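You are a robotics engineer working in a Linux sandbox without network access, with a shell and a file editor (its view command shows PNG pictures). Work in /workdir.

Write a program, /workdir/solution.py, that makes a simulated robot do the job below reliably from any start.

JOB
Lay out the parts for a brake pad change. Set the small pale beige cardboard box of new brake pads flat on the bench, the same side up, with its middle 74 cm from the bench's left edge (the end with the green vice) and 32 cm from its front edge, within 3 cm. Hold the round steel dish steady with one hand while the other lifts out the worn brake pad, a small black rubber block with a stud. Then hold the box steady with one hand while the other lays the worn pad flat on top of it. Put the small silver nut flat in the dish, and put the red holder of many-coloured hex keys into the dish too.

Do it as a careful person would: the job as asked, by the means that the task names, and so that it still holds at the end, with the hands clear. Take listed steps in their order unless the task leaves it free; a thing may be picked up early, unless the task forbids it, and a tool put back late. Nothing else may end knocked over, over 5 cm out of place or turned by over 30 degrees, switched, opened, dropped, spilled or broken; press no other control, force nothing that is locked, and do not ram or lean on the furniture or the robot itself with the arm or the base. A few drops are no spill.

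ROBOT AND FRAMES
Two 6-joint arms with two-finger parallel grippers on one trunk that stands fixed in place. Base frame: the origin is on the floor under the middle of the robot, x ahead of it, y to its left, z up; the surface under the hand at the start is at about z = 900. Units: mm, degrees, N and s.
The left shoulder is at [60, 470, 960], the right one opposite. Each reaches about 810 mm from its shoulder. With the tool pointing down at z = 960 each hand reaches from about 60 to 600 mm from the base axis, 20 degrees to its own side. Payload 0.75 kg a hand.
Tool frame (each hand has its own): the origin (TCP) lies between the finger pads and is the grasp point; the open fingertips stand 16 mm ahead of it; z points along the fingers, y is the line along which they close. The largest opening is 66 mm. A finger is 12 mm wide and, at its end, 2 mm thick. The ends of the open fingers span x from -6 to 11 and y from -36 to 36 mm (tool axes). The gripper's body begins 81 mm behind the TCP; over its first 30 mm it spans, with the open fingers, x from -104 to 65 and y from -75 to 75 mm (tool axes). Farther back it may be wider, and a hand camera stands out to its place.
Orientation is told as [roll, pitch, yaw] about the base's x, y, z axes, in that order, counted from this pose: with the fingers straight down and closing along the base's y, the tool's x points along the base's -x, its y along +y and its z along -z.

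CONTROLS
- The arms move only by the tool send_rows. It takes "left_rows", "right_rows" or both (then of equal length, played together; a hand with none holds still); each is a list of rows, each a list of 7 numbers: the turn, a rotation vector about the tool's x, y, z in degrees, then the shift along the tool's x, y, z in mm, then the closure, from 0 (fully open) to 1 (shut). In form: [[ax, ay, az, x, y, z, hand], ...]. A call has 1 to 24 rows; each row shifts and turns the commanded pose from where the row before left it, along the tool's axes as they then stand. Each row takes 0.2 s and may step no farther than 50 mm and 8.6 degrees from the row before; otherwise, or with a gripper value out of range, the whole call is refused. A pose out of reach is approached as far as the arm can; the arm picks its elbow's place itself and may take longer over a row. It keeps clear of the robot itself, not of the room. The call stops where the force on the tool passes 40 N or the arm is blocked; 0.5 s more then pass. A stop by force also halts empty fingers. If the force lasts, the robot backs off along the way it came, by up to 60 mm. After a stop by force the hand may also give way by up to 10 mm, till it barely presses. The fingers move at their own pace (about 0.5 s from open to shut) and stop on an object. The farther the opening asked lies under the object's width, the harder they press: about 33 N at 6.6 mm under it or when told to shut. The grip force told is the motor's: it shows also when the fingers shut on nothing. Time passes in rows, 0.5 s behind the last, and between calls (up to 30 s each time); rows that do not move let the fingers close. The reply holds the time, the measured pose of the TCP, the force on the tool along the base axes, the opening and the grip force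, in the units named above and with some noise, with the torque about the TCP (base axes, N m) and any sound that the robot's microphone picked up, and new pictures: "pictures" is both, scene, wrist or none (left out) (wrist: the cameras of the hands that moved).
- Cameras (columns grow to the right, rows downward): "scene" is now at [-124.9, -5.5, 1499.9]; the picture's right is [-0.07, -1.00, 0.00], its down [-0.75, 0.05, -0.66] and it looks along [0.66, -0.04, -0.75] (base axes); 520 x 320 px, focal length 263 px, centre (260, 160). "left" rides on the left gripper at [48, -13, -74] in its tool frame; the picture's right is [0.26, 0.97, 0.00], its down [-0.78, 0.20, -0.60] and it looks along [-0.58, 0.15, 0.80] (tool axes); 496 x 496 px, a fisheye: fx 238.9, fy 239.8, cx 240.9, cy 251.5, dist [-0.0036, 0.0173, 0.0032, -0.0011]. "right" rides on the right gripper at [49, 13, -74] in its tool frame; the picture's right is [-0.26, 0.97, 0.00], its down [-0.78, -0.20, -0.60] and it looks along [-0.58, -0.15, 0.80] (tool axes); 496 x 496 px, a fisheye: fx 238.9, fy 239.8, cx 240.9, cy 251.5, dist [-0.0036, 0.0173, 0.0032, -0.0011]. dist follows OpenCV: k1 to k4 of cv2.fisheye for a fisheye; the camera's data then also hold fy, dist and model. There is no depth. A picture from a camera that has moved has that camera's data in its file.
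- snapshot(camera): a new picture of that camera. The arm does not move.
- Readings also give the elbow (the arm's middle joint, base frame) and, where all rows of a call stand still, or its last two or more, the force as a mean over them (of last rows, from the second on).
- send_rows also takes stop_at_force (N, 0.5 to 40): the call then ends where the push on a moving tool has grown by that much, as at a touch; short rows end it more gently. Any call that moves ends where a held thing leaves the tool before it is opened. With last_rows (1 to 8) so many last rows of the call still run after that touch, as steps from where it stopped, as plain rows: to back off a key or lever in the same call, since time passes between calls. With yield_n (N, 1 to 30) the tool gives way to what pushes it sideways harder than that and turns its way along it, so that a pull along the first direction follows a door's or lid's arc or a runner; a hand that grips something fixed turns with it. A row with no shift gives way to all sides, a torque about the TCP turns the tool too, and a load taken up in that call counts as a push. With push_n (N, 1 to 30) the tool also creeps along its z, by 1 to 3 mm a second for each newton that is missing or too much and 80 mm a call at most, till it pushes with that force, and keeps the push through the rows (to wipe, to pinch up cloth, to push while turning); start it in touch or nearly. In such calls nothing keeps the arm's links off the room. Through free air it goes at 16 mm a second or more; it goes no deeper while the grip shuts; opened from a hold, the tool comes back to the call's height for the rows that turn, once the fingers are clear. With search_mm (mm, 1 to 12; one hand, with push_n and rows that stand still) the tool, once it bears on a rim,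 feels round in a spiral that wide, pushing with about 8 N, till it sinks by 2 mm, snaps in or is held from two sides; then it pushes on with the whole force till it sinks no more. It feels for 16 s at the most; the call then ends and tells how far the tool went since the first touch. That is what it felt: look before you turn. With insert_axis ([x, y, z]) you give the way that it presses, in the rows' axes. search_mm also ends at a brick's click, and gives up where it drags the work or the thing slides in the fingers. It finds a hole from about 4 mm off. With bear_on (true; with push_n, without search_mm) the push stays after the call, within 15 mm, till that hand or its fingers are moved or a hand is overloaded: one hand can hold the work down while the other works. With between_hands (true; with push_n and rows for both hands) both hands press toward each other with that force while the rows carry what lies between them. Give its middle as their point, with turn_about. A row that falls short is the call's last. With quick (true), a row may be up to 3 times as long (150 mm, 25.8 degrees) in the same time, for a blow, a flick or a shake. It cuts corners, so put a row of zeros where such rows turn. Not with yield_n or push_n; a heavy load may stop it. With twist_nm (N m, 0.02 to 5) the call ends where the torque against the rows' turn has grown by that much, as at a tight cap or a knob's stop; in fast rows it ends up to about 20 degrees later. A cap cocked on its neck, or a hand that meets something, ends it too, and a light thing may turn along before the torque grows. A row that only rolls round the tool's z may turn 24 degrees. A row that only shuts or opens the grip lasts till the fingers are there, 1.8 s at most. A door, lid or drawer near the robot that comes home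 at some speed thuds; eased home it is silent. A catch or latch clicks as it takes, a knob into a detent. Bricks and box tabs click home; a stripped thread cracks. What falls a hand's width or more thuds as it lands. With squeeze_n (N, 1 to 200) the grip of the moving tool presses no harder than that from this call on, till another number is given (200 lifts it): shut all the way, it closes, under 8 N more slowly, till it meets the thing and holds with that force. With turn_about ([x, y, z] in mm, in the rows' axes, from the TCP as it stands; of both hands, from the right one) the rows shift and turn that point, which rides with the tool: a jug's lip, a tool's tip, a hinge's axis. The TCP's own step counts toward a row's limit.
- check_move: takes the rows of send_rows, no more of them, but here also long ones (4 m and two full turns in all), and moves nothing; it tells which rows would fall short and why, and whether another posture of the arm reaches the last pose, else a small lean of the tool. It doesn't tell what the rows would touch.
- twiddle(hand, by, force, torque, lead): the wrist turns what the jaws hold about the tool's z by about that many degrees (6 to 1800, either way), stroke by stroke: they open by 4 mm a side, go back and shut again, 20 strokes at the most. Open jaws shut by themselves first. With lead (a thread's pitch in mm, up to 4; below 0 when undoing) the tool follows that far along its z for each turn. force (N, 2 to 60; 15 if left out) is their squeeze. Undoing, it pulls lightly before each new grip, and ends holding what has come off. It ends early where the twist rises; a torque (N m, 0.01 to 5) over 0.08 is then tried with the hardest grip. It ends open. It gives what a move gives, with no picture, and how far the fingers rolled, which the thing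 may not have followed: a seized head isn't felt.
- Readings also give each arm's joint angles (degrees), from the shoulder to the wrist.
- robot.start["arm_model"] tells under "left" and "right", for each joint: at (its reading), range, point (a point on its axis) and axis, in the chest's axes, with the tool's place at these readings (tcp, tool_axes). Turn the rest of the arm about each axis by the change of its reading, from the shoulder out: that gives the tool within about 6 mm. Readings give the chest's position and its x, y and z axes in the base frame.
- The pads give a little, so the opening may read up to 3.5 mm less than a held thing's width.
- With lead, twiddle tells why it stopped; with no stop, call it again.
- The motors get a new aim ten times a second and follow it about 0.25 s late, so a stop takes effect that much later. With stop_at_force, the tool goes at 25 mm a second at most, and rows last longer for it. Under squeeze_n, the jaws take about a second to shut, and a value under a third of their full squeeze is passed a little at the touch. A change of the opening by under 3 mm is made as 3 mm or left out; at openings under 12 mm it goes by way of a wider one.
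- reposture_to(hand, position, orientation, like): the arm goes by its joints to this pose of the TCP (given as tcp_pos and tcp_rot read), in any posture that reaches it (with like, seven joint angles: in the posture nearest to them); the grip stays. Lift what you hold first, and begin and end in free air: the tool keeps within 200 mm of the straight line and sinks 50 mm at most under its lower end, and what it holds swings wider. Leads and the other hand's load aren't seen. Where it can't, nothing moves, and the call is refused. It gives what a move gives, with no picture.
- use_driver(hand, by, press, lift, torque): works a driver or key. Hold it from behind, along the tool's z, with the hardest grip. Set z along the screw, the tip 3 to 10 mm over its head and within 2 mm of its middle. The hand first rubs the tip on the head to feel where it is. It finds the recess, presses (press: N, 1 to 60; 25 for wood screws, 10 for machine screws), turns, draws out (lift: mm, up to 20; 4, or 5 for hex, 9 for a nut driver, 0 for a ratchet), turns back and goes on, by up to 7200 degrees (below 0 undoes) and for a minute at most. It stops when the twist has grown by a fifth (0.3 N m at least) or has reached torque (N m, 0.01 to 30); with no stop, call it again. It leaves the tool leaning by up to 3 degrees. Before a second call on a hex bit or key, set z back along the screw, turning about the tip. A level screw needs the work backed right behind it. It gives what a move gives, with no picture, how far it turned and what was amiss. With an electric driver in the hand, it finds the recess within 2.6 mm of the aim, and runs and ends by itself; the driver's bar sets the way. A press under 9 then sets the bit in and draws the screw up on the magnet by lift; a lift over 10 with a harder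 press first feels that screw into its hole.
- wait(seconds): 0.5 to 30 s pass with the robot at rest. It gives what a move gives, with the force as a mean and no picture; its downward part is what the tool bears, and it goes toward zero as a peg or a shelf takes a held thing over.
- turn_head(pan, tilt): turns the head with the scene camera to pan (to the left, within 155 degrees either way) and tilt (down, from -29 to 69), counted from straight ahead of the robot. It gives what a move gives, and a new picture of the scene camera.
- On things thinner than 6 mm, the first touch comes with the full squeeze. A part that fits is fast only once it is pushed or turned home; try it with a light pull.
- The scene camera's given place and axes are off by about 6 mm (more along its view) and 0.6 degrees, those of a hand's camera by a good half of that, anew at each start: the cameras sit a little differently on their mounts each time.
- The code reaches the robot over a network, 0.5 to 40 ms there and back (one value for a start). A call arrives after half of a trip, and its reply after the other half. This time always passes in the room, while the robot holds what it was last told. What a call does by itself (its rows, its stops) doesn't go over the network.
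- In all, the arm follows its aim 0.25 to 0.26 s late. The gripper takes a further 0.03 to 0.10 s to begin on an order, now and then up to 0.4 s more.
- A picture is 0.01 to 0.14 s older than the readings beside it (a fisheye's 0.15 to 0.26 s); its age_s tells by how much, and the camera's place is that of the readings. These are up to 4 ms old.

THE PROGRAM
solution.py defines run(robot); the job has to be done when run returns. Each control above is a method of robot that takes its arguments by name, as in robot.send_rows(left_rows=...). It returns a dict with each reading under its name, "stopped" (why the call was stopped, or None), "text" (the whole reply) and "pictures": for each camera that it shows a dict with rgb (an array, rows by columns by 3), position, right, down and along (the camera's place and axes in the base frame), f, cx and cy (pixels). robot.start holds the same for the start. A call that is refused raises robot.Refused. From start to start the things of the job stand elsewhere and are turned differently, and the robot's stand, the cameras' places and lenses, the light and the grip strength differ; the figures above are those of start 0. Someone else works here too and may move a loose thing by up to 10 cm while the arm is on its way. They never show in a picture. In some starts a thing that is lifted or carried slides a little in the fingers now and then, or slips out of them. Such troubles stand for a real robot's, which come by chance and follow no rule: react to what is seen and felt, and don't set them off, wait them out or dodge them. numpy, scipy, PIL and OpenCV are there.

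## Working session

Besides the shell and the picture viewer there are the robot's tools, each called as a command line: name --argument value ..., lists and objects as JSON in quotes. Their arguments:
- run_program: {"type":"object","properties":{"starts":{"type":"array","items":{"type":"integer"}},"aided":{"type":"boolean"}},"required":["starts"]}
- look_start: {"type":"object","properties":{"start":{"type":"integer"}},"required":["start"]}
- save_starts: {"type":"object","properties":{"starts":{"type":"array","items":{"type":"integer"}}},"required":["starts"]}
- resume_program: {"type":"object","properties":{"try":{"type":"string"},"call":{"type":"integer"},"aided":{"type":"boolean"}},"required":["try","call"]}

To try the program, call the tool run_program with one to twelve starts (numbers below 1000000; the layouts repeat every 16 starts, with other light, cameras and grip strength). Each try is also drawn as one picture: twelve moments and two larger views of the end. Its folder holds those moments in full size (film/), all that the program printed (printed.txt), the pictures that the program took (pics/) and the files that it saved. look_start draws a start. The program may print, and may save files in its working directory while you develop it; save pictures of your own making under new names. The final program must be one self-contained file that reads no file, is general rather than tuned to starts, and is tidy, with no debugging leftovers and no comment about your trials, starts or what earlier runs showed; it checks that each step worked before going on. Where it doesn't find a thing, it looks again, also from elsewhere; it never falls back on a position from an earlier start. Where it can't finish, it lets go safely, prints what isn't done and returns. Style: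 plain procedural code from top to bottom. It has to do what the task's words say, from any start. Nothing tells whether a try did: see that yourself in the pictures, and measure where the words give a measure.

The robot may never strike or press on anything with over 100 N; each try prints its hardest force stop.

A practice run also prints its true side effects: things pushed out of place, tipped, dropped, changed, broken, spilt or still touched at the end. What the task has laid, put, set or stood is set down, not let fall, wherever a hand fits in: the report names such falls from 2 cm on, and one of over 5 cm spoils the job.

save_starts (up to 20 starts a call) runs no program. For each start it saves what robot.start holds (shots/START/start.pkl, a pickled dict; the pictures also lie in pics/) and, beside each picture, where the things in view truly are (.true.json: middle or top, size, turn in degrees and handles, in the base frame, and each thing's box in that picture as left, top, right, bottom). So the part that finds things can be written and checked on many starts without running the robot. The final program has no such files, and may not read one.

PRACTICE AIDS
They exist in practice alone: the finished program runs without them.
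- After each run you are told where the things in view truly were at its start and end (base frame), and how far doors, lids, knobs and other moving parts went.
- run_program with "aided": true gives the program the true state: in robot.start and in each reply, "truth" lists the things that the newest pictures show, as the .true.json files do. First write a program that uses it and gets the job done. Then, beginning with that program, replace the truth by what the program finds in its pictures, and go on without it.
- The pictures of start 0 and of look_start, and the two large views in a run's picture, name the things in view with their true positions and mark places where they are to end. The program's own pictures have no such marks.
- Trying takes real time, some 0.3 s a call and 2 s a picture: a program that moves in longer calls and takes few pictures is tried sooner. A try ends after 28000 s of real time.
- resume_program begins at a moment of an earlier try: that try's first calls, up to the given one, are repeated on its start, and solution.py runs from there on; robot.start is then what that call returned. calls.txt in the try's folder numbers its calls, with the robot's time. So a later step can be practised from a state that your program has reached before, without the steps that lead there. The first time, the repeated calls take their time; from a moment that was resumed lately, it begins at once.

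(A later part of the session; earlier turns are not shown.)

```bash
cd /workdir/dev; cat parts/30_motion.py parts/40_vision.py
```

```text
# ---------------------------------------------------------------- moving the arms

def new_hand(name, reply):
    """`grip` is the plan by which the hand holds something, and `load` the same if it has lifted it."""
    hand = SimpleNamespace(name=name, closure=0.0, lag=dict(LAG), off_axes=np.eye(3), off_place=np.zeros(3),
                           grip=None, load=None, colours=NO_COLOURS)
    take_readings(hand, reply)
    hand.command = hand.reading
    return hand


def take_readings(hand, reply):
    axes = turn("xyz", *reply[hand.name + "_tcp_rot"]) @ np.diag([-1.0, 1.0, -1.0])
    hand.reading = pose(axes, reply[hand.name + "_tcp_pos"])
    hand.width, hand.elbow = reply[hand.name + "_width"], np.array(reply[hand.name + "_elbow"])


def take_all_readings(w, reply):
    for hand in w.hands.values():
        take_readings(hand, reply)


def true_pose(hand):
    return pose(hand.reading[:3, :3] @ hand.off_axes, hand.reading[:3, 3] + hand.off_place)


def as_read(hand, T):
    """What the readings will say when the tool truly is at T."""
    return pose(T[:3, :3] @ hand.off_axes.T, T[:3, 3] - hand.off_place)


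def holds(hand):
    """Whether the fingers are as far apart as the gripped thing is wide."""
    least, most = HELD_WIDTH[hand.grip.kind]
    return least < hand.width < most


def send(w, hand, commands, **options):
    """Command these poses, one a row. True if the arm took them all as they were meant."""
    for first in range(0, len(commands), 24):
        rows = []
        for command in commands[first:first + 24]:
            move, hand.command = np.linalg.inv(hand.command) @ command, command
            spin = Rotation.from_matrix(move[:3, :3]).as_rotvec(degrees=True)
            rows.append([float(v) for v in (*spin, *move[:3, 3], hand.closure)])
        reply = w.robot.send_rows(**{hand.name + "_rows": rows}, **options)
        take_all_readings(w, reply)
        why = reply["stopped"] or ""
        stopped = why or "as far as the arm can" in reply["text"]
        for each in w.hands.values():
            if stopped and each is hand or each.name + " hand" in why:
                each.command = each.reading
        for each in w.hands.values():
            if each.load and ("left the tool" in why and each.name + " hand" in why or not holds(each)):
                raise Slip(each)
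        if stopped:
            return False
    return True


def sag(q, way):
    """The part of the joints' lag that comes with the arm's reach."""
    reach = UPPER_ARM * math.cos(math.radians(q[1])) + FOREARM * math.cos(math.radians(q[1] - q[2]))
    return np.array([0, LAG_BY_REACH[way] * (reach - 450) / 100, 0, 0, 0, 0])


def lead(w, hand, path, step, touching):
    """Command the poses of `path`, leading each joint by its lag.

    In free air the lags are learnt anew from where the arm came to rest.
    """
    q = turned_at = joints(hand.name, hand.reading)
    lag = wrap(joints(hand.name, hand.command) - q)
    sense = np.zeros(6)
    commands, last = [hand.command], hand.reading
    for goal in path:
        for last in between(last, as_read(hand, goal), step, max(1.5, step / 5)):
            ahead = joints(hand.name, last)
            moves = abs(wrap(ahead - turned_at)) > LEAST_MOVE
            sense = np.where(moves, np.sign(wrap(ahead - turned_at)), sense)
            turned_at = np.where(moves, ahead, turned_at)
            for way in LAG:
                lag = np.where(sense == way, hand.lag[way] + sag(ahead, way), lag)
            if len(commands) == 1:
                commands += between(commands[-1], from_joints(hand.name, q + lag), 45, 8)
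            commands += between(commands[-1], from_joints(hand.name, ahead + lag), 45, 8)
    done = send(w, hand, commands[1:] + commands[-1:] * 3)
    if done and not touching:
        now = joints(hand.name, hand.reading)
        for way, old in hand.lag.items():
            lag = np.clip(wrap(joints(hand.name, hand.command) - now) - sag(now, way), LAG[-1] - 0.9, LAG[1] + 0.9)
            stuck = abs(wrap(now - q)) < 0.15
            learnt = np.where(stuck, old + way * np.clip(way * (lag - old), 0, 0.4), 0.4 * old + 0.6 * lag)
            hand.lag[way] = np.where(sense == way, learnt, old)
    return done


def relax(w, hand):
    """Take the lead off the joints, so that the arm stays where it is and does not creep on."""
    q = joints(hand.name, hand.reading)
    lag = np.mean([hand.lag[way] + sag(q, way) for way in LAG], axis=0)
    send(w, hand, between(hand.command, from_joints(hand.name, q + lag), 45, 8))


def miss(hand, T):
    """How far the fingertips are from their place in the pose T."""
    return apply(true_pose(hand), TIP) - apply(T, TIP)


def drive(w, hand, path, step, touching=False):
    """Move through the poses of `path`. False if the arm is held up.

    Near full stretch the joints' friction alone can stop the arm; it then goes on in longer steps.
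    """
    for _ in range(4):
        if lead(w, hand, path, step, touching):
            return True
        nearest = np.argmin([np.linalg.norm(miss(hand, T)) for T in path])
        path, step = path[nearest:], min(2 * step, 40)
    return False


def settle(w, hand, T, slack=0.0):
    """Go to T and correct till the fingertips are there. False if something holds them off."""
    for attempt in range(6):
        off, allowed = miss(hand, T), 1.5 + slack + 0.2 * attempt
        there = math.hypot(*off[:2]) < allowed and abs(off[2]) < allowed + 1
        if there and angle_between(true_pose(hand), T) < 2 + slack or not drive(w, hand, [T], 8):
            break
    if np.linalg.norm(miss(hand, T)) < 6 + slack:
        return True
    hand.lag = dict(LAG)
    return False


def set_opening(w, hand, width, squeeze=200):
    closure = float(np.clip(1 - width / FULL_OPENING, 0, 1))
    if closure != hand.closure or closure == 1:
        hand.closure = closure
        send(w, hand, [hand.command] * 3, squeeze_n=squeeze)


# ---------------------------------------------------------------- cameras

def new_view(picture):
    u, _, vt = np.linalg.svd(np.column_stack([picture["right"], picture["down"], picture["along"]]))
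    return SimpleNamespace(
        rgb=picture["rgb"].astype(np.float32), pose=pose(u @ vt, picture["position"]), bend=picture.get("dist"),
        focal=np.array([picture["f"], picture.get("fy", picture["f"])]),
        centre=np.array([picture["cx"], picture["cy"]]), clear=np.ones(picture["rgb"].shape[:2], np.float32))


def blur(image, sigma):
    return cv2.GaussianBlur(np.asarray(image, np.float32), (0, 0), sigma)


def bent(view, angle):
    """The fisheye's ratio of picture radius to ray angle."""
    return 1 + angle**2 * np.polyval(view.bend[::-1], angle**2)


def project(view, points):
    local = (np.asarray(points, float) - view.pose[:3, 3]) @ view.pose[:3, :3]
    if view.bend is None:
        scale = 1 / np.maximum(local[..., 2], 1e-3)
    else:
        radius = np.hypot(local[..., 0], local[..., 1]) + 1e-9
        angle = np.minimum(np.arctan2(radius, local[..., 2]), 1.6)
        scale = angle * bent(view, angle) / radius
    return view.centre + view.focal * local[..., :2] * scale[..., None]


def on_bench(camera, rays):
    """Where the rays of a camera with this pose meet the bench top."""
    rays = rays @ camera[:3, :3].T
    return camera[:2, 3] + rays[:, :2] * (BENCH_Z - camera[2, 3]) / rays[:, 2:]


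def sample(image, pixels, outside="constant"):
    return map_coordinates(image, [pixels[..., 1], pixels[..., 0]], order=1, mode=outside)


def nudged(camera, by):
    return pose(Rotation.from_rotvec(by[3:], degrees=True).as_matrix() @ camera[:3, :3], camera[:3, 3] + by[:3])


def polish(cost, start, steps):
    """The nearest minimum of `cost`."""
    simplex = np.vstack([start, start + np.diag(steps)])
    return minimize(cost, start, method="Nelder-Mead", options=dict(initial_simplex=simplex, xatol=0.05, fatol=1e9)).x


def grid(*axes):
    return np.stack(np.meshgrid(*axes, indexing="ij"), axis=-1).reshape(-1, len(axes))


def camera_mount(hand, picture):
    """The camera's pose on the tool, from where the open fingertips show in its picture."""
    view = new_view(picture)
    view.pose = np.linalg.inv(hand.reading) @ view.pose
    points, ways = [], []
    for side in (1, -1):
        for start, end in FINGERTIP_EDGES * [1, side, 1]:
            points += [start + part * (end - start) for part in np.linspace(0.15, 0.85, 7)]
            ways += [side * (end - start) / np.linalg.norm(end - start)] * 7
    points, ways = np.array(points), np.array(ways)
    light = blur(np.minimum(view.rgb[..., 0], 170), 1.0)

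    def contrast(shift, gap):
        at = project(view, points - shift[..., None, :])
        along = project(view, points + ways - shift[..., None, :]) - at
        out = gap * along[..., ::-1] * [1, -1] / np.linalg.norm(along, axis=-1, keepdims=True)
        return (sample(light, at + out) - sample(light, at - out)).mean(axis=-1)

    shifts = grid(*[np.arange(-10.5, 10.6, 1.5)] * 3)
    shift = polish(lambda shift: -contrast(shift, 1.5), shifts[np.argmax(contrast(shifts, 3.5))], [1, 1, 1])
    return shifted(view.pose, shift)


def covered(view, clouds):
    """Mask of the pixels that these convex clouds of points take up."""
    mask = np.zeros(view.rgb.shape[:2], np.uint8)
    for cloud in clouds:
        corners = cloud[ConvexHull(cloud).simplices]
        points = np.concatenate([corners * part + np.roll(corners, 1, axis=1) * (1 - part) for part in (0, 0.3, 0.7)])
        points = points[(points - view.pose[:3, 3]) @ view.pose[:3, 2] > 0]
        if len(points):
            cv2.fillConvexPoly(mask, cv2.convexHull(np.int32(project(view, points))), 1)
    return cv2.dilate(mask, np.ones((5, 5), np.uint8)) > 0


def unhidden(w, hand, view):
    """Mask of the pixels that are taken up neither by the lens's rim nor by the robot or its load."""
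    clouds = []
    for each in w.hands.values():
        T = true_pose(each)
        clouds += [apply(T, (FINGER + [0, each.width / 2, 0]) * [1, side, 1]) for side in (1, -1)]
        if each.load:
            clouds.append(apply(T, each.load.body))
        if each is not hand:
            clouds += [apply(T, grid(*block)) for block in GRIPPER_BLOCKS]
            arm, girth = [apply(T, [0, 0, -WRIST_TO_TCP]), each.elbow, SHOULDER[each.name]], grid(*[(-38, 38)] * 3)
            clouds += [np.concatenate([start + girth, end + girth]) for start, end in zip(arm, arm[1:])]
    lens = cv2.circle(np.zeros(view.rgb.shape[:2], np.float32), tuple(view.centre.astype(int)), 253, 1, -1)
    return lens * ~covered(view, clouds)


def read_colours(view, solids=(), earlier=NO_COLOURS):
    """Give the view its `tints` and its mask of `wood`, and hand back samples of the bench's colours.

    The tints are the log brightness, and how much greener and bluer a pixel is than bare bench that is as bright.
    The `earlier` samples of this camera help out where little of the bench shows beside the `solids`.
    """
    red, green, blue = cv2.split(np.log(blur(view.rgb, 0.8) + 6).astype(float))
    bare = ~covered(view, solids)
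    steps = np.linspace(-2, 2, 121) * (view.pose[2, 3] - BENCH_Z)
    points = grid(steps + view.pose[0, 3], steps + view.pose[1, 3], [BENCH_Z])
    pixels = project(view, points[(abs(points[:, :2] - BENCH_MIDDLE) < OPEN_BENCH).all(axis=1)])
    pixels = pixels[sample(view.clear * bare, pixels) > 0.99]
    colours = np.column_stack([sample(image, pixels) for image in (red, green - red, blue - red)])
    colours = np.concatenate([colours, earlier[::len(earlier) // 300 + 1]])
    usual = (abs(colours - np.median(colours, axis=0)) < [1.5, 0.15, 0.3]).all(axis=1)
    for _ in range(4):
        curves = np.polyfit(colours[usual, 0], colours[usual, 1:], 2)
        off = abs(colours[:, 1:] - np.vander(colours[:, 0], 3) @ curves)
        usual = (off < 4 * np.median(off, axis=0)).all(axis=1)
    level = np.clip(red, *np.percentile(colours[usual, 0], [0.5, 99.9]))
    green, blue = (tint - red - np.polyval(curve, level) for tint, curve in zip((green, blue), curves.T))
    view.tints = red, green, blue
    view.wood = bare & (red > np.percentile(colours[usual, 0], 75) - 1.1) & (green > -0.25) & (blue < 0.2)
    return colours[usual]


# ---------------------------------------------------------------- the map of the bench

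@functools.lru_cache(16)
def map_points(z=BENCH_Z, thinning=1):
    xs, ys = (MAP_CORNER[k] + MAP_STEP * np.arange((thinning - 1) / 2, MAP_SHAPE[k], thinning) for k in (0, 1))
    return grid(xs, ys, [z]).reshape(len(xs), len(ys), 3)


def from_above(view, images, z=BENCH_Z):
    """The view's `images` laid on the level z, and how sharp each cell is (1 at 1 mm a pixel)."""
    points = map_points(z, 4)
    sharp = (view.pose[2, 3] - z) * view.focal[0] / ((points - view.pose[:3, 3])**2).sum(axis=-1)
    pixels, sharp = (cv2.resize(np.float32(each), MAP_SHAPE[::-1]) for each in (project(view, points), sharp))
    laid = [cv2.remap(np.asarray(image, np.float32), pixels, None, cv2.INTER_LINEAR) for image in (*images, view.clear)]
    return *laid[:-1], laid[-1] * sharp


def grain_of(view):
    """The wood's grain seen from above, free of shading, and how much each cell counts."""
    light = np.log(view.rgb.mean(axis=2) + 20)
    light = blur(light, max(0.3, 0.5 * MAP_STEP * view.focal[0] / (view.pose[2, 3] - BENCH_Z)))
    light, wood, sharp = from_above(view, [light, cv2.erode(view.wood.astype(np.uint8), np.ones((5, 5), np.uint8))])
    known = (wood > 0.99) & (sharp > (0.11 if view.bend is None else 0.25))
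    fine, broad = (blur(light * known, mm / MAP_STEP) / (blur(known, mm / MAP_STEP) + 1e-4) for mm in (2, 9))
    return np.clip((fine - broad) * known, -0.08, 0.08), known * sharp**3


def blend(layers):
    weight = sum(weight for _, weight in layers)
    return sum(image * weight for image, weight in layers) / (weight + 1e-9), weight


def match_grain(view, seen, other, reach):
    """Rays of `view` through patches of its grain `seen`, and where these lie in the grain `other`."""
    half, reach = round(24 / MAP_STEP), round(reach / MAP_STEP)
    cover = [cv2.blur((weight > 0).astype(np.float32), (2 * half + 1,) * 2) for _, weight in (seen, other)]
    padded = np.pad(other[0], reach)
    pairs = []
    for i, j in np.argwhere(((cover[0] > 0.85) & (cover[1] > 0.7))[half:-half:13, half:-half:13]) * 13 + half:
        patch = seen[0][i - half:i + half + 1, j - half:j + half + 1]
        around = padded[i - half:i + half + 1 + 2 * reach, j - half:j + half + 1 + 2 * reach]
        likeness = cv2.matchTemplate(around, patch, cv2.TM_CCOEFF_NORMED)
        _, best, _, (b, a) = cv2.minMaxLoc(likeness)
        if best > 0.45 and 0 < min(a, b) and max(a, b) < 2 * reach:
            rest = [(low - high) / (2 * (low + high - 2 * best) - 1e-9)
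                    for low, _, high in (likeness[a - 1:a + 2, b], likeness[a, b - 1:b + 2])]
            pairs.append([[i, j], [i + a - reach + rest[0], j + b - reach + rest[1]]])
    places = MAP_CORNER + MAP_STEP * np.reshape(pairs, (-1, 2, 2))
    return rays_to(view, places[:, 0]), places[:, 1]


def rays_to(view, places):
    local = (np.column_stack([places, np.full(len(places), BENCH_Z)]) - view.pose[:3, 3]) @ view.pose[:3, :3]
    return local / np.linalg.norm(local, axis=1, keepdims=True)


def locate(view, grain, reach):
    """Correct the view's pose, which is up to `reach` mm off, by the map. False, and no change, if they do not match."""
    guess, by = view.pose, np.zeros(6)
    for _ in range(6):
        rays, places = match_grain(view, grain_of(view), grain, reach)

        def errors(by):
            return np.append(on_bench(nudged(guess, by), rays) - places, by / [15, 15, 15, 6, 6, 6])

        for scale in (10, 3, 1):
            by = least_squares(errors, by, loss="cauchy", f_scale=min(scale, reach / 4)).x
        before, view.pose = view.pose, nudged(guess, by)
        if reach == 9 and np.linalg.norm(view.pose[:3, 3] - before[:3, 3]) < 2:
            break
        reach = max(9, reach / 3)
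    agreeing = (np.linalg.norm(on_bench(view.pose, rays) - places, axis=1) < 2).sum()
    if agreeing < max(15, 0.4 * len(rays)):
        view.pose = guess
    return view.pose is not guess


def adjust(views, told):
    """Bring the views into line with each other and, on the whole, with their `told` poses."""
    grains = [grain_of(view) for view in views]
    ties = []
    for a, b in itertools.combinations(range(len(views)), 2):
        rays, places = match_grain(views[a], grains[a], grains[b], 9)
        rays, places = (each[::len(rays) // 80 + 1] for each in (rays, places))
        sharp = min(1.0, 330 / max(views[k].pose[2, 3] - BENCH_Z for k in (a, b)))
        ties.append((a, rays, b, rays_to(views[b], places), sharp))
    doubts = [[6, 6, 6, 0.6, 0.6, 0.6] if view.bend is None else [8, 8, 8, 4, 4, 4] for view in views]

    def errors(by):
        cameras = [nudged(view.pose, each) for view, each in zip(views, by.reshape(-1, 6))]
        size = np.mean([camera[2, 3] - BENCH_Z for camera in cameras]) / np.mean([T[2, 3] - BENCH_Z for T in told])
        gaps = np.concatenate([(on_bench(cameras[a], rays) - on_bench(cameras[b], others)).ravel() * sharp / size
                               for a, rays, b, others, sharp in ties])
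        strays = [np.append(C[:3, 3] - T[:3, 3], Rotation.from_matrix(C[:3, :3] @ T[:3, :3].T).as_rotvec(degrees=True))
                  for C, T in zip(cameras, told)]
        return np.append(np.sign(gaps) * np.sqrt(np.log1p(gaps**2)), np.divide(strays, doubts))

    by = least_squares(errors, np.zeros(6 * len(views)), max_nfev=15).x
    for view, each in zip(views, by.reshape(-1, 6)):
        view.pose = nudged(view.pose, each)


def map_bench(head_views, hand_views):
    """Give the views their true poses, and hand back those for which that worked."""
    told = {id(view): view.pose for view in head_views + hand_views}
    first = grain_of(head_views[0])
    head_views = head_views[:1] + [view for view in head_views[1:] if locate(view, first, 24)]
    rough = blend([grain_of(view) for view in head_views])
    hand_views = [view for view in hand_views if locate(view, rough, 54)]
    adjust(head_views + hand_views, [told[id(view)] for view in head_views + hand_views])
    return head_views, hand_views


def find_edge(views, angles):
    """The bench's edge whose outward normal is one of `angles`: that angle, and its offset along the normal."""
    wood, weight = blend([(wood, sharp * (sharp > 0.25))
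                          for wood, sharp in (from_above(view, [view.wood]) for view in views)])
    seen = (weight > 0) & (map_points()[..., 0] < BENCH_MIDDLE[0] + OPEN_BENCH[0])
    points, wood = map_points()[seen], wood[seen]
    found = []
    for angle in angles:
        far = points @ heading(angle)
        cell = ((far - far.min()) / 2).astype(int)
        count = np.bincount(cell)
        share = np.bincount(cell, wood) / (count + 1e-9)
        drop = (share[:-4] - share[4:]) * np.minimum(count[:-4], count[4:])
        step = np.convolve(drop, [1, 2, 3, 2, 1], "same") / 9
        found.append((step.max(), angle, far.min() + 2 * np.argmax(step) + 5))
    strength, angle, offset = max(found)
    if strength < 30:
        raise Trouble("The bench's edges do not show.")
    return angle, offset
```

```bash
cd /workdir/dev; cat parts/50_find.py parts/60_plan.py
```

```text
# ---------------------------------------------------------------- finding the things

def new_thing(kind, x, y, z, yaw):
    """A thing of this kind, with the middle of its underside at x, y, z."""
    return SimpleNamespace(kind=kind, pose=pose(turn("z", yaw), [x, y, z]), place=np.array([x, y, z]), yaw=yaw)


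def base_of(place):
    """What a thing at this place lies in or on; None for the bench."""
    return BASE_AT.get(round(place[2] - BENCH_Z))


def cue(view, kind):
    """A picture in which this kind of thing is brighter, by 1 or more, than what lies around it."""
    light, green, blue = view.tints
    if kind == "box":
        return np.clip(np.minimum(green, 0.45 - np.maximum(green, 0.6 * abs(blue))) / 0.05, -3, 4)
    if kind == "keys":
        return np.clip((-green - 0.15) / 0.2, 0, 4)
    if kind == "pad":
        return (blur(light, 25) - light) / 0.3
    return blue / 0.1


def solid(thing):
    """The corners of the thing, with a small margin."""
    corners = footprint(thing.kind)[::4 if thing.kind == "dish" else 1] * 1.05
    return apply(thing.pose, np.concatenate([corners, corners + [0, 0, SIZE[thing.kind][2]]]))


def sights(w, views, kind, z):
    """The views, made ready for finding this kind of thing on the level z."""
    base = base_of([0, 0, z])
    others = [solid(thing) for thing in w.things.values() if thing.kind not in (kind, base)]
    return [SimpleNamespace(**{**vars(view), "cue": cue(view, kind), "clear": view.clear * ~covered(view, others),
                               "on_steel": base == "dish" and kind != "keys", "may_be_tipped": kind in w.anywhere})
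            for view in views]


def footprint(kind):
    length, width, _ = SIZE[kind]
    if kind in ROUND:
        return np.array([heading(angle) for angle in range(0, 360, 6 if kind == "dish" else 20)]) * length / 2
    return np.array([[1, 1, 0], [-1, 1, 0], [-1, -1, 0], [1, -1, 0]]) * [length, width, 0] / 2


def outlines(kind, spots, eye):
    """Points around the silhouette that the thing shows to `eye`, for each x, y, z, yaw of `spots`.

    The dish's wall mirrors the bench, so only its rim counts.
    """
    corners, (length, _, height) = footprint(kind), SIZE[kind]
    axes = turn("z", spots[:, 3:]).reshape(-1, 3, 3)
    start = np.einsum("hij,nj->hni", axes, corners * [0.82 if kind == "keys" else 1, 1, 1]) + spots[:, None, :3]
    side = np.roll(start, -1, axis=1) - start
    sides_show = kind not in ("dish", "hole")
    rise = np.where((np.cross(side, eye - start)[..., 2] < 0) & sides_show, 0.0, height)[..., None] * [0, 0, 1]
    pieces = [(start + rise, side, np.linalg.norm(side[0], axis=1))]
    if kind == "keys":
        pieces = [(pieces[0][0][:, ::2], side[:, ::2], pieces[0][2][::2]), cheek_ends(spots, axes, eye)]
    elif sides_show:
        before = np.roll(rise, 1, axis=1)
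        pieces.append((start + before, rise - before, np.full(len(corners), height / (2 if kind == "nut" else 1))))
    points, ways = [], []
    for first, way, spans in pieces:
        counts = np.maximum(1, np.round(2 * spans / math.sqrt(length))).astype(int)
        which = np.repeat(np.arange(len(counts)), counts)
        parts = np.concatenate([np.arange(count) + 0.5 for count in counts])
        ways.append(way[:, which] / counts[which, None])
        points.append(first[:, which] + ways[-1] * parts[:, None])
    return np.concatenate(points, axis=1), np.concatenate(ways, axis=1)


def cheek_ends(spots, axes, eye):
    """The key holder is open between its two cheeks: pieces of outline across their round ends."""
    length, width, height = SIZE["keys"]
    ends, sides = grid([1, -1], [1, -1]).T[..., None]
    along, across, up = axes[:, None, :, 0], axes[:, None, :, 1], np.array([0, 0, 1])
    hubs = spots[:, None, :3] + ends * along * (length - height) / 2 + sides * across * (width / 2 - 2.2) + up * height / 2
    ahead, above = ((eye - hubs) * along).sum(axis=-1, keepdims=True), (eye - hubs)[..., 2:]
    grazed = np.arctan2(above, ahead) - ends * np.arccos(np.minimum(1, height / 2 / np.hypot(ahead, above)))
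    way = ends * across * 20
    return hubs + height / 2 * (np.cos(grazed) * along + np.sin(grazed) * up) - way / 2, way, np.ones(4)


def contrast(kind, view, inside, outside):
    """How much the cue steps up from the pixels `outside` to those `inside`. On smooth steel any sharp step counts."""
    def step(image):
        return sample(image, inside) - sample(image, outside)

    if kind == "hole":
        return np.tanh(-step(view.tints[0]) / 0.15)
    if kind == "dish":
        light, green, blue = (step(tint) for tint in view.tints)
        return np.tanh(np.maximum(-light / 0.3, 0) + abs(green) / 0.15 + np.maximum(blue / 0.1, 0) - 0.35)
    if view.on_steel:
        steps = [step(tint) / usual for tint, usual in zip(view.tints, EDGE_TINTS)]
        return np.tanh(0.2 * step(view.cue) + np.linalg.norm(steps, axis=0) - 0.3)
    return np.tanh(step(view.cue))


def likeness(kind, spots, views, gap):
    """How well the silhouette stands out, from -1 to 1, at each of `spots`; `gap` mm to each side are compared."""
    total, weight, whole = 0.0, 0.0, 0.0
    for view in views:
        points, ways = outlines(kind, spots, view.pose[:3, 3])
        at = project(view, points)
        along = project(view, points + ways) - at
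        span = np.linalg.norm(along, axis=-1) + 1e-9
        pixel = view.focal[0] / np.linalg.norm(points - view.pose[:3, 3], axis=-1)
        out = along[..., ::-1] * [-1, 1] * (np.maximum(gap * pixel, 1.3) / span)[..., None]
        seen = span * pixel**2 * sample(view.clear, at + out) * sample(view.clear, at - out)
        total += (seen * contrast(kind, view, at - out, at + out)).sum(axis=1)
        weight += seen.sum(axis=1)
        whole = np.maximum(whole, (span * pixel**2).sum(axis=1))
    score = total / np.maximum(weight, 0.6 * whole)
    if kind == "keys" and views[0].may_be_tipped:
        return np.maximum(score, likeness("tipped keys", spots, views, gap))
    return (score + likeness("hole", spots, views, gap)) / 2 if kind == "nut" else score


def likely_spots(kind, views, z, allowed):
    """Rough places and turns at which the cues, seen from above, have the thing's outline."""
    length, _, height = SIZE[kind]
    level, soft = (z + height, 1.0) if kind in ROUND else (z + 0.7 * height, 0.1 * height)
    half = round(0.6 * length / MAP_STEP) + 2
    window = tuple(slice(max(0, cells.min() - half), cells.max() + half) for cells in np.nonzero(allowed))
    layers = []
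    for view in views:
        image, sharp = (each[window] for each in from_above(view, [view.cue], level))
        if kind == "keys":
            image = cv2.morphologyEx(image, cv2.MORPH_CLOSE, cv2.getStructuringElement(cv2.MORPH_ELLIPSE, (29, 29)))
        slope = np.array(np.gradient(blur(image, soft))) * 2.5 * soft
        slope *= cv2.erode(np.uint8(sharp > 0.2), np.ones((5, 5))) / np.sqrt(1 + (slope**2).sum(axis=0))
        layers.append((slope, sharp**3))
    slope, _ = blend(layers)
    inflow = -np.float32(np.gradient(slope[0], axis=0) + np.gradient(slope[1], axis=1))
    best, best_yaw = np.zeros_like(inflow), np.zeros_like(inflow)
    for yaw in [0] if kind in ROUND else range(0, 180, 10):
        corners = (footprint(kind) @ turn("z", yaw).T)[:, 1::-1] / MAP_STEP + half
        inside = cv2.fillConvexPoly(np.zeros((2 * half + 1,) * 2, np.float32), np.int32(corners.round()), 1)
        fits = cv2.filter2D(inflow, -1, inside) * allowed[window]
        best_yaw[fits > best] = yaw
        best = np.maximum(best, fits)
    peaks = (best > 0) & (best == cv2.dilate(best, np.ones((15, 15))))
    spots = np.column_stack([map_points(z)[window][peaks], best_yaw[peaks]])[np.argsort(-best[peaks])]
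    if kind == "nut":
        return sorted(spots[:25], key=lambda spot: -stands_alone(spot, views))[:10]
    return spots[:5]


def likely_spots_in(dish, kind, views):
    """The same on the dish's floor, by trying every place and turn."""
    length = SIZE[kind][0]
    steps = np.arange(-DISH_FLOOR_RADIUS, DISH_FLOOR_RADIUS, 2.0 if kind == "nut" else 3.0)
    spots = grid(steps, steps, [DISH_FLOOR], [0] if kind == "nut" else np.arange(0, 180, 10))
    ends = length / 2 * np.column_stack([np.cos(np.radians(spots[:, 3])), np.sin(np.radians(spots[:, 3]))])
    if kind == "nut":
        farthest = np.linalg.norm(spots[:, :2], axis=1) + length / 2
    else:
        farthest = np.maximum(*(np.linalg.norm(spots[:, :2] + way * ends, axis=1) for way in (1, -1)))
    spots = spots[farthest < DISH_FLOOR_RADIUS + 3] + np.append(dish.place, 0)
    return spots[np.argsort(-likeness(kind, spots, views, 2.0))[:4]]


def fit(kind, spot, views):
    """The spot near `spot`, on its level, at which the silhouette stands out best."""
    def best_of(spots, gap):
        return spots[np.argmax(likeness(kind, spots, views, gap))]

    def polished(spot, gap):
        flat = polish(lambda at: -likeness(kind, np.insert(at, 2, spot[2])[None], views, gap)[0],
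                      spot[[0, 1, 3]], [gap + 1, gap + 1, 5])
        return np.insert(flat, 2, spot[2])

    def slid(spot):
        return best_of(spot + np.outer(np.arange(-36, 37), np.append(heading(spot[3]), 0)), 1.5)

    step = 1.5 if kind in ROUND else SIZE[kind][2] / 6
    around = np.arange(-3, 4) * step
    tries = [best_of(spot + grid(around, around, [0], [0] if kind in ROUND else [-10, -5, 0, 5, 10]), max(step, 2))]
    if step > 2:
        tries = [slid(polished(each, 2.5)) for each in (tries[0], spot)]
    return best_of(np.array([polished(each, 0.8) for each in tries]), 1.5) * [1, 1, 1, kind not in ROUND]


def stands_alone(spot, views):
    """From 0 to 1: how far a nut at this spot has wood around it, and is not part of something long."""
    ring = np.array([heading(angle) for angle in range(0, 360, 15)])
    top = spot[:3] + [0, 0, SIZE["nut"][2]]
    marks, weights = [], []
    for view in views:
        _, green, blue = view.tints
        face, beside = project(view, top + 6.3 * ring), project(view, top + 17.0 * ring - [0, 0, 4])
        bare = np.mean((abs(sample(green, beside)) < 0.12) & (abs(sample(blue, beside)) < 0.22))
        usual = np.median(sample(blue, beside))
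        grey = (sample(blue, beside) - usual) / max(sample(blue, face).mean() - usual, 0.15)
        through = max(np.minimum(grey, np.roll(grey, steps)).max() for steps in (10, 11, 12))
        marks.append(np.clip([(bare / 0.7)**2, (0.75 - through) / 0.35], 0, 1).prod())
        seen = sample(view.clear, beside).mean() * sample(view.clear, face).mean()
        weights.append(seen / np.linalg.norm(top - view.pose[:3, 3])**4 + 1e-20)
    return np.average(marks, weights=weights)


def rated(kind, spot, views):
    """The best spot near `spot`, with its score in front."""
    spot = fit(kind, spot, views)
    score = likeness(kind, spot[None], views, 1.5)[0]
    if views[0].on_steel:
        score *= abs(score)
    elif kind == "nut":
        score *= stands_alone(spot, views)
    return score, *spot


def ground(w, points):
    """The level on which a small thing at these places would lie."""
    dish, box = w.things.get("dish"), w.things.get("box")
    level = np.full(points.shape[:-1], BENCH_Z)
    if dish:
        level += DISH_FLOOR * (np.linalg.norm(points[..., :2] - dish.place[:2], axis=-1) < SIZE["dish"][0] / 2 - 8)
    if box:
        level += SIZE["box"][2] * (distance_to(box, points * [1, 1, 0] + [0, 0, box.place[2] + 1]) < 0)
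    return level


def find(w, kind, views, near=None, within=160.0):
    """The thing of this kind, if the views show it; with `near`, only close to that place."""
    def allowed(points):
        fits = (points @ w.inward > w.front + 8) & (points[..., 0] < WORK_DEPTH) & (abs(points[..., 1]) < 560)
        if kind not in BASE_AT.values():
            fits &= ground(w, points) == points[..., 2]
        return fits if near is None else fits & (np.linalg.norm(points[..., :2] - near[:2], axis=-1) < within)

    found = []
    for rise in LEVELS[kind] if kind in w.anywhere else LEVELS[kind][:1]:
        cells = allowed(map_points(BENCH_Z + rise))
        if cells.any():
            ready = sights(w, views, kind, BENCH_Z + rise)
            if ready[0].on_steel:
                spots = likely_spots_in(w.things["dish"], kind, ready)
            else:
                spots = likely_spots(kind, ready, BENCH_Z + rise, cells)
            found += [rated(kind, spot, ready) for spot in spots]
    w.found = sorted(found, reverse=True)
    score, *spot = max((each for each in found if allowed(np.array(each[1:4]))), default=(0,))
    return new_thing(kind, *spot) if score > LEAST_LIKENESS[kind] else None


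def recognise(w, thing, view):
    """The thing as the view shows it, if it is within a few millimetres of where it is thought to be."""
    ready = sights(w, [view], thing.kind, thing.place[2])
    score, *spot = rated(thing.kind, np.append(thing.place, thing.yaw), ready)
    return new_thing(thing.kind, *spot) if score > SURE_LIKENESS[thing.kind] else None


# ---------------------------------------------------------------- choosing how to take hold

def lattice(*ranges, spacing=14):
    return grid(*[np.linspace(low, high, math.ceil((high - low) / spacing) + 1) for low, high in ranges])


def gripper_points(opening):
    finger = np.concatenate([FINGER[:4] + part * (FINGER[4:] - FINGER[:4]) for part in np.linspace(0, 1, 10)])
    finger = finger + [0, opening / 2, 0]
    return np.concatenate([finger, finger * [1, -1, 1], *[lattice(*block) for block in GRIPPER_BLOCKS]])


def thing_points(kind):
    length, width, height = SIZE[kind]
    return lattice((-length / 2, length / 2), (-width / 2, width / 2), (0, height), spacing=8)


def distance_to(thing, points):
    """How far the points are from the thing; of the dish, only the wall counts."""
    local = apply(np.linalg.inv(thing.pose), points)
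    size = np.array(SIZE[thing.kind])
    if thing.kind == "dish":
        foot, wall = np.array([DISH_FLOOR_RADIUS + 1, DISH_FLOOR]), np.array([12.5, 27.0])
        off = np.stack([np.hypot(local[..., 0], local[..., 1]), local[..., 2]], axis=-1) - foot
        return np.linalg.norm(off - np.clip(off @ wall / (wall @ wall), -0.5, 1)[..., None] * wall, axis=-1) - 1.5
    beyond = abs(local - [0, 0, size[2] / 2]) - size / 2
    return np.linalg.norm(np.maximum(beyond, 0), axis=-1) + np.minimum(beyond.max(axis=-1), 0)


def clearance(w, points, ignored=()):
    gaps = [distance_to(thing, points).min(axis=-1) for kind, thing in w.things.items() if kind not in ignored]
    return np.min([np.full(points.shape[:-2], 100.0), *gaps], axis=0)


def crowding(gap, wanted):
    """What it costs to have less than the wanted gap; steeply more for next to none."""
    short = max(0.0, 1 - gap / wanted)
    return wanted * (short**2 + 3 * short**7) + 100 * (short > 0.93)


def room_taken(T, opening):
    """The room that a gripper needs to come down to the pose T."""
    return cKDTree(np.concatenate([apply(raised(T, lift), gripper_points(opening)) for lift in (0, 25, 50)]))


def busy_room(w, hand):
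    """The room that the other hand takes up while it holds something, or None."""
    for other in w.hands.values():
        if other is not hand and other.grip:
            return cKDTree(apply(true_pose(other), gripper_points(other.width)))
    return None


def awkwardness(w, hand, T, points, ignored, other):
    """What speaks against this pose: a long reach, a joint near its limit, a thing or the `other` gripper close by."""
    far = stretch(hand.name, T)
    if far > LONGEST_STRETCH:
        return math.inf
    _, _, _, roll, bend, twist = joints(hand.name, T)
    if not (25 < bend < 120 and abs(roll) < 100 and abs(twist) < 155):
        return math.inf
    body, points = points[:, 2] < -20, apply(T, points)
    cost = max(0.0, far - EASY_STRETCH)**2 / 100 + (abs(twist) / 90)**2 + crowding(clearance(w, points, ignored), 14)
    cost += crowding(points[body, 2].min() - BENCH_Z, 18) + crowding(WORK_DEPTH + 30 - points[:, 0].max(), 30)
    return cost + (crowding(other.query(points, distance_upper_bound=45)[0].min(), 45) if other else 0)


def grip_pose(kind, place, azimuth, tilt, offset):
    """The tool around a thing that lies along `azimuth`, `offset` short of its middle."""
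    height = GRIP[kind][0] + 4.5 * math.sin(math.radians(tilt))
    return hand_pose(place - offset * heading(azimuth) + [0, 0, height], azimuth, tilt)


def new_plan(hand, thing, T, opening, squeeze, cost, **more):
    """A way to grip; `grip` is the tool's pose on the thing."""
    return SimpleNamespace(hand=hand, kind=thing.kind, grip=np.linalg.inv(thing.pose) @ T, opening=opening,
                           squeeze=squeeze, cost=cost, helper=None, **more)


def targets(w, kind):
    """Where the thing may be set down: its place, the way it lies there, and what speaks against that."""
    if kind == "box":
        return [(w.goal, azimuth, abs(wrap(azimuth - 90, 180)) / 10) for azimuth in range(0, 360, 5)]
    if kind == "pad":
        box = w.things["box"]
        right = heading(wrap(box.yaw + 90, 180) - 90)
        return [(box.place + shift * right + [0, 0, SIZE["box"][2]], azimuth,
                 (wrap(azimuth - box.yaw, 180) / 18)**2 + abs(shift - 15) / 5)
                for shift in (15, 20, 25) for azimuth in range(20, 140, 5)]
    floor = w.things["dish"].place + [0, 0, DISH_FLOOR]
    if kind == "nut":
        across = bearing(SHOULDER["right"], floor) + 90
        return [(floor + 41 * heading(side), azimuth, abs(wrap(side - across, 180)) / 15)
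                for side in range(0, 360, 30) for azimuth in range(0, 360, 20)]
    body = thing_points(kind)
    gaps = {azimuth: clearance(w, apply(pose(turn("z", azimuth), floor), body), [kind, "dish"])
            for azimuth in range(0, 360, 5)}
    return [(floor, azimuth, crowding(gap, 14)) for azimuth, gap in gaps.items()]


def plan_set_down(w, plan, places):
    """The least cost, and the tool's pose, for setting down on one of the `places` a thing that is held so."""
    points, other = gripper_points(min(SIZE[plan.kind][1] + RELEASE_GAP, plan.opening)), busy_room(w, plan.hand)
    best, best_pose = math.inf, None
    for lean in range(0, 28, 4) if plan.kind == "pad" else (0,):
        for place, azimuth, cost in sorted(places, key=lambda each: each[2]):
            if cost + lean / 2 < best:
                T = grip_pose(plan.kind, place, azimuth, plan.tilt + lean, plan.offset)
                T = raised(T, place[2] - apply(T, plan.body)[:, 2].min())
                ignored = [plan.kind, "box"] if place[2] > BENCH_Z + DISH_FLOOR else [plan.kind]
                cost += lean / 2 + awkwardness(w, plan.hand, T, points, ignored, other)
                if cost < best:
                    best, best_pose = cost, T
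    return best, best_pose


def plan_grip(w, kind):
    """The best way to take the thing, with a view to setting it down and, for the pad, to steadying the dish.

    The plan's `body` holds the points of the thing in the tool's frame.
    """
    thing, (_, squeeze, openings, tilts, offsets) = w.things[kind], GRIP[kind]
    azimuths = range(0, 360, 15) if kind == "nut" else (thing.yaw, thing.yaw + 180)
    ignored = [kind, "box"] if thing.place[2] > BENCH_Z + DISH_FLOOR else [kind]
    hands = [w.hands["right"]] if kind == "pad" else [hand for hand in w.hands.values() if not hand.grip]
    plans = []
    for hand, opening, tilt, offset in itertools.product(hands, openings, tilts, offsets):
        if offset < 0 and tilt > 30:
            continue  # The finger would lean on the pad's stud.
        # A grip at the very end may be askew, which reaches farther: the thing comes into line as the fingers shut.
        ways = list(itertools.product(azimuths, (0, 12, -12) if offset > 30 else (0,)))
        poses = [grip_pose(kind, thing.place - offset * heading(azimuth), azimuth + skew, tilt, 0)
                 for azimuth, skew in ways]
        points = gripper_points(opening)
        costs = [abs(skew) + awkwardness(w, hand, T, points, ignored, None) for T, (_, skew) in zip(poses, ways)]
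        cost = min(costs) + abs(offset) / 6 + 8 * (offset > 30) + abs(tilt - 20) / 15 + openings[0] - opening
        body = apply(np.linalg.inv(grip_pose(kind, np.zeros(3), 0, tilt, offset)), thing_points(kind))
        plans.append(new_plan(hand, thing, poses[np.argmin(costs)], opening, squeeze, cost,
                              tilt=tilt, offset=offset, body=body))
    best, places = math.inf, targets(w, kind)
    for plan in sorted(plans, key=lambda plan: plan.cost):
        if plan.cost < best:
            plan.cost += plan_set_down(w, plan, places)[0]
        if plan.cost < best and kind == "pad" and thing.place[2] == BENCH_Z + DISH_FLOOR:
            plan.helper = plan_hold(w, "dish", thing.pose @ plan.grip)
            plan.cost += plan.helper.cost
        best = min(best, plan.cost)
    return min(plans, key=lambda plan: plan.cost)


def plan_hold(w, kind, work):
    """The best way for the left hand to steady the dish or the box while the right one is at the pose `work`.

    A hold that the hand already has is `kept` unless another is much better.
    """
    thing, hand = w.things[kind], w.hands["left"]
    if kind == "dish":
        opening, squeeze = 34.0, 8
        poses = [hand_pose(thing.place + 69 * heading(side) + [0, 0, 31], side + 180, 25, roll)
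                 for side in range(30, 240, 10) for roll in (90, -90)]
    else:
        opening, squeeze = FULL_OPENING, 12
        along = wrap(thing.yaw + 90, 180) - 90
        poses = [grip_pose(kind, thing.place, along, tilt, 40) for tilt in range(25, 50, 4)]
    points, other = gripper_points(opening), room_taken(work, 30)
    holds_on = [(true_pose(hand), 0, True)] if hand.grip else []
    plans = [new_plan(hand, thing, T, opening, squeeze, extra + awkwardness(w, hand, T, points, [kind], other), kept=kept)
             for T, extra, kept in holds_on + [(T, 20 * len(holds_on), False) for T in poses]]
    return min(plans, key=lambda plan: plan.cost)


def waiting_pose(w, hand):
    """Where the right hand can keep the pad, out of the dish, while the left goes over to the box."""
    plan, dish, other = hand.load, w.things["dish"], busy_room(w, hand)
    points = np.concatenate([gripper_points(hand.width), plan.body])
    poses = [(grip_pose("pad", dish.place + far * heading(side) + [0, 0, CARRY_HEIGHT], azimuth, plan.tilt, plan.offset),
              abs(side + 50) / 30 + far / 20)
             for side in range(-150, -39, 15) for far in (120, 140, 160) for azimuth in (50, 70, 90)]
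    return min(poses, key=lambda each: each[1] + awkwardness(w, hand, each[0], points, (), other))[0]


# ---------------------------------------------------------------- ways across the bench

def within_reach(hand, T):
    """The pose, drawn toward the shoulder if it is too far."""
    wrist = T[:3, 3] - WRIST_TO_TCP * T[:3, 2] - SHOULDER[hand.name]
    most = math.sqrt((LONGEST_STRETCH + 1)**2 - wrist[2]**2)
    return shifted(T, wrist * [1, 1, 0] * min(0.0, most / math.hypot(*wrist[:2]) - 1))


def way_across(hand, A, B, bulge=0.0):
    """Poses from A to B that turn the hand the way its wrist allows; `bulge` bends the way sideways."""
    def twist(T):
        ahead = bearing(SHOULDER[hand.name], T[:3, 3])
        return ahead + wrap(bearing([0, 0], T[:2, 1]) - 90 - ahead)

    spin = twist(B) - twist(A)
    lean = Rotation.from_matrix(A[:3, :3].T @ turn("z", -spin) @ B[:3, :3]).as_rotvec()
    start, end = apply(A, TIP), apply(B, TIP)
    aside = bulge * heading(bearing(start, end) + 90)
    count = math.ceil(max((np.linalg.norm(end - start) + abs(bulge)) / 12, abs(spin) / 5, 1))
    way = []
    for part in np.linspace(0, 1, count + 1):
        axes = turn("z", spin * part) @ A[:3, :3] @ Rotation.from_rotvec(lean * part).as_matrix()
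        way.append(pose(axes, start + (end - start) * part + aside * math.sin(math.pi * part) - axes @ TIP))
    return way


def low_legs(w, hand, goal, spare):
    """A way for the load to above `goal` in level legs: low ones, and a higher one where something is in the way."""
    start, body = true_pose(hand), hand.load.body
    points, lifts = np.concatenate([gripper_points(hand.width), body]), np.arange(0, 72, 4)
    choices = []
    for bulge in (0,) if hand.load.kind == "pad" else (0, 60, -60):
        way = [raised(T, BENCH_Z + CARRY_HEIGHT - apply(T, body)[:, 2].min())
               for T in way_across(hand, start, goal, bulge)]
        needs = []
        for T in way:
            tight = clearance(w, apply(T, points) + np.outer(lifts, [0, 0, 1])[:, None]) < CARRY_GAP
            needs.append(max([ground(w, apply(T, body).mean(axis=0)) - BENCH_Z, *lifts[tight] + 4]))
        high = np.flatnonzero(np.convolve(needs, [1, 1, 1])[1:-1])
        first, last = (high[0], high[-1]) if len(high) else (0, 0)
        first, last = first if first > 2 else 0, last if last < len(way) - 3 else len(way) - 1
        legs = [[within_reach(hand, raised(T, lift + spare)) for T in leg] for leg, lift in
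                ((way[:first + 1], 0), (way[first:last + 1], max(needs)), (way[last:], 0)) if len(leg) > 1]
        astray = any(stretch(hand.name, raised(T, max(needs))) > EASY_STRETCH or apply(T, TIP) @ w.inward < w.front + 60
                     or apply(T, points)[:, 0].max() > WORK_DEPTH for T in way[2:-2])
        choices.append((len(way) + (last - first) * max(needs) / 15 + 1000 * (astray and bulge != 0), legs))
    return min(choices, key=lambda each: each[0])[1]
```

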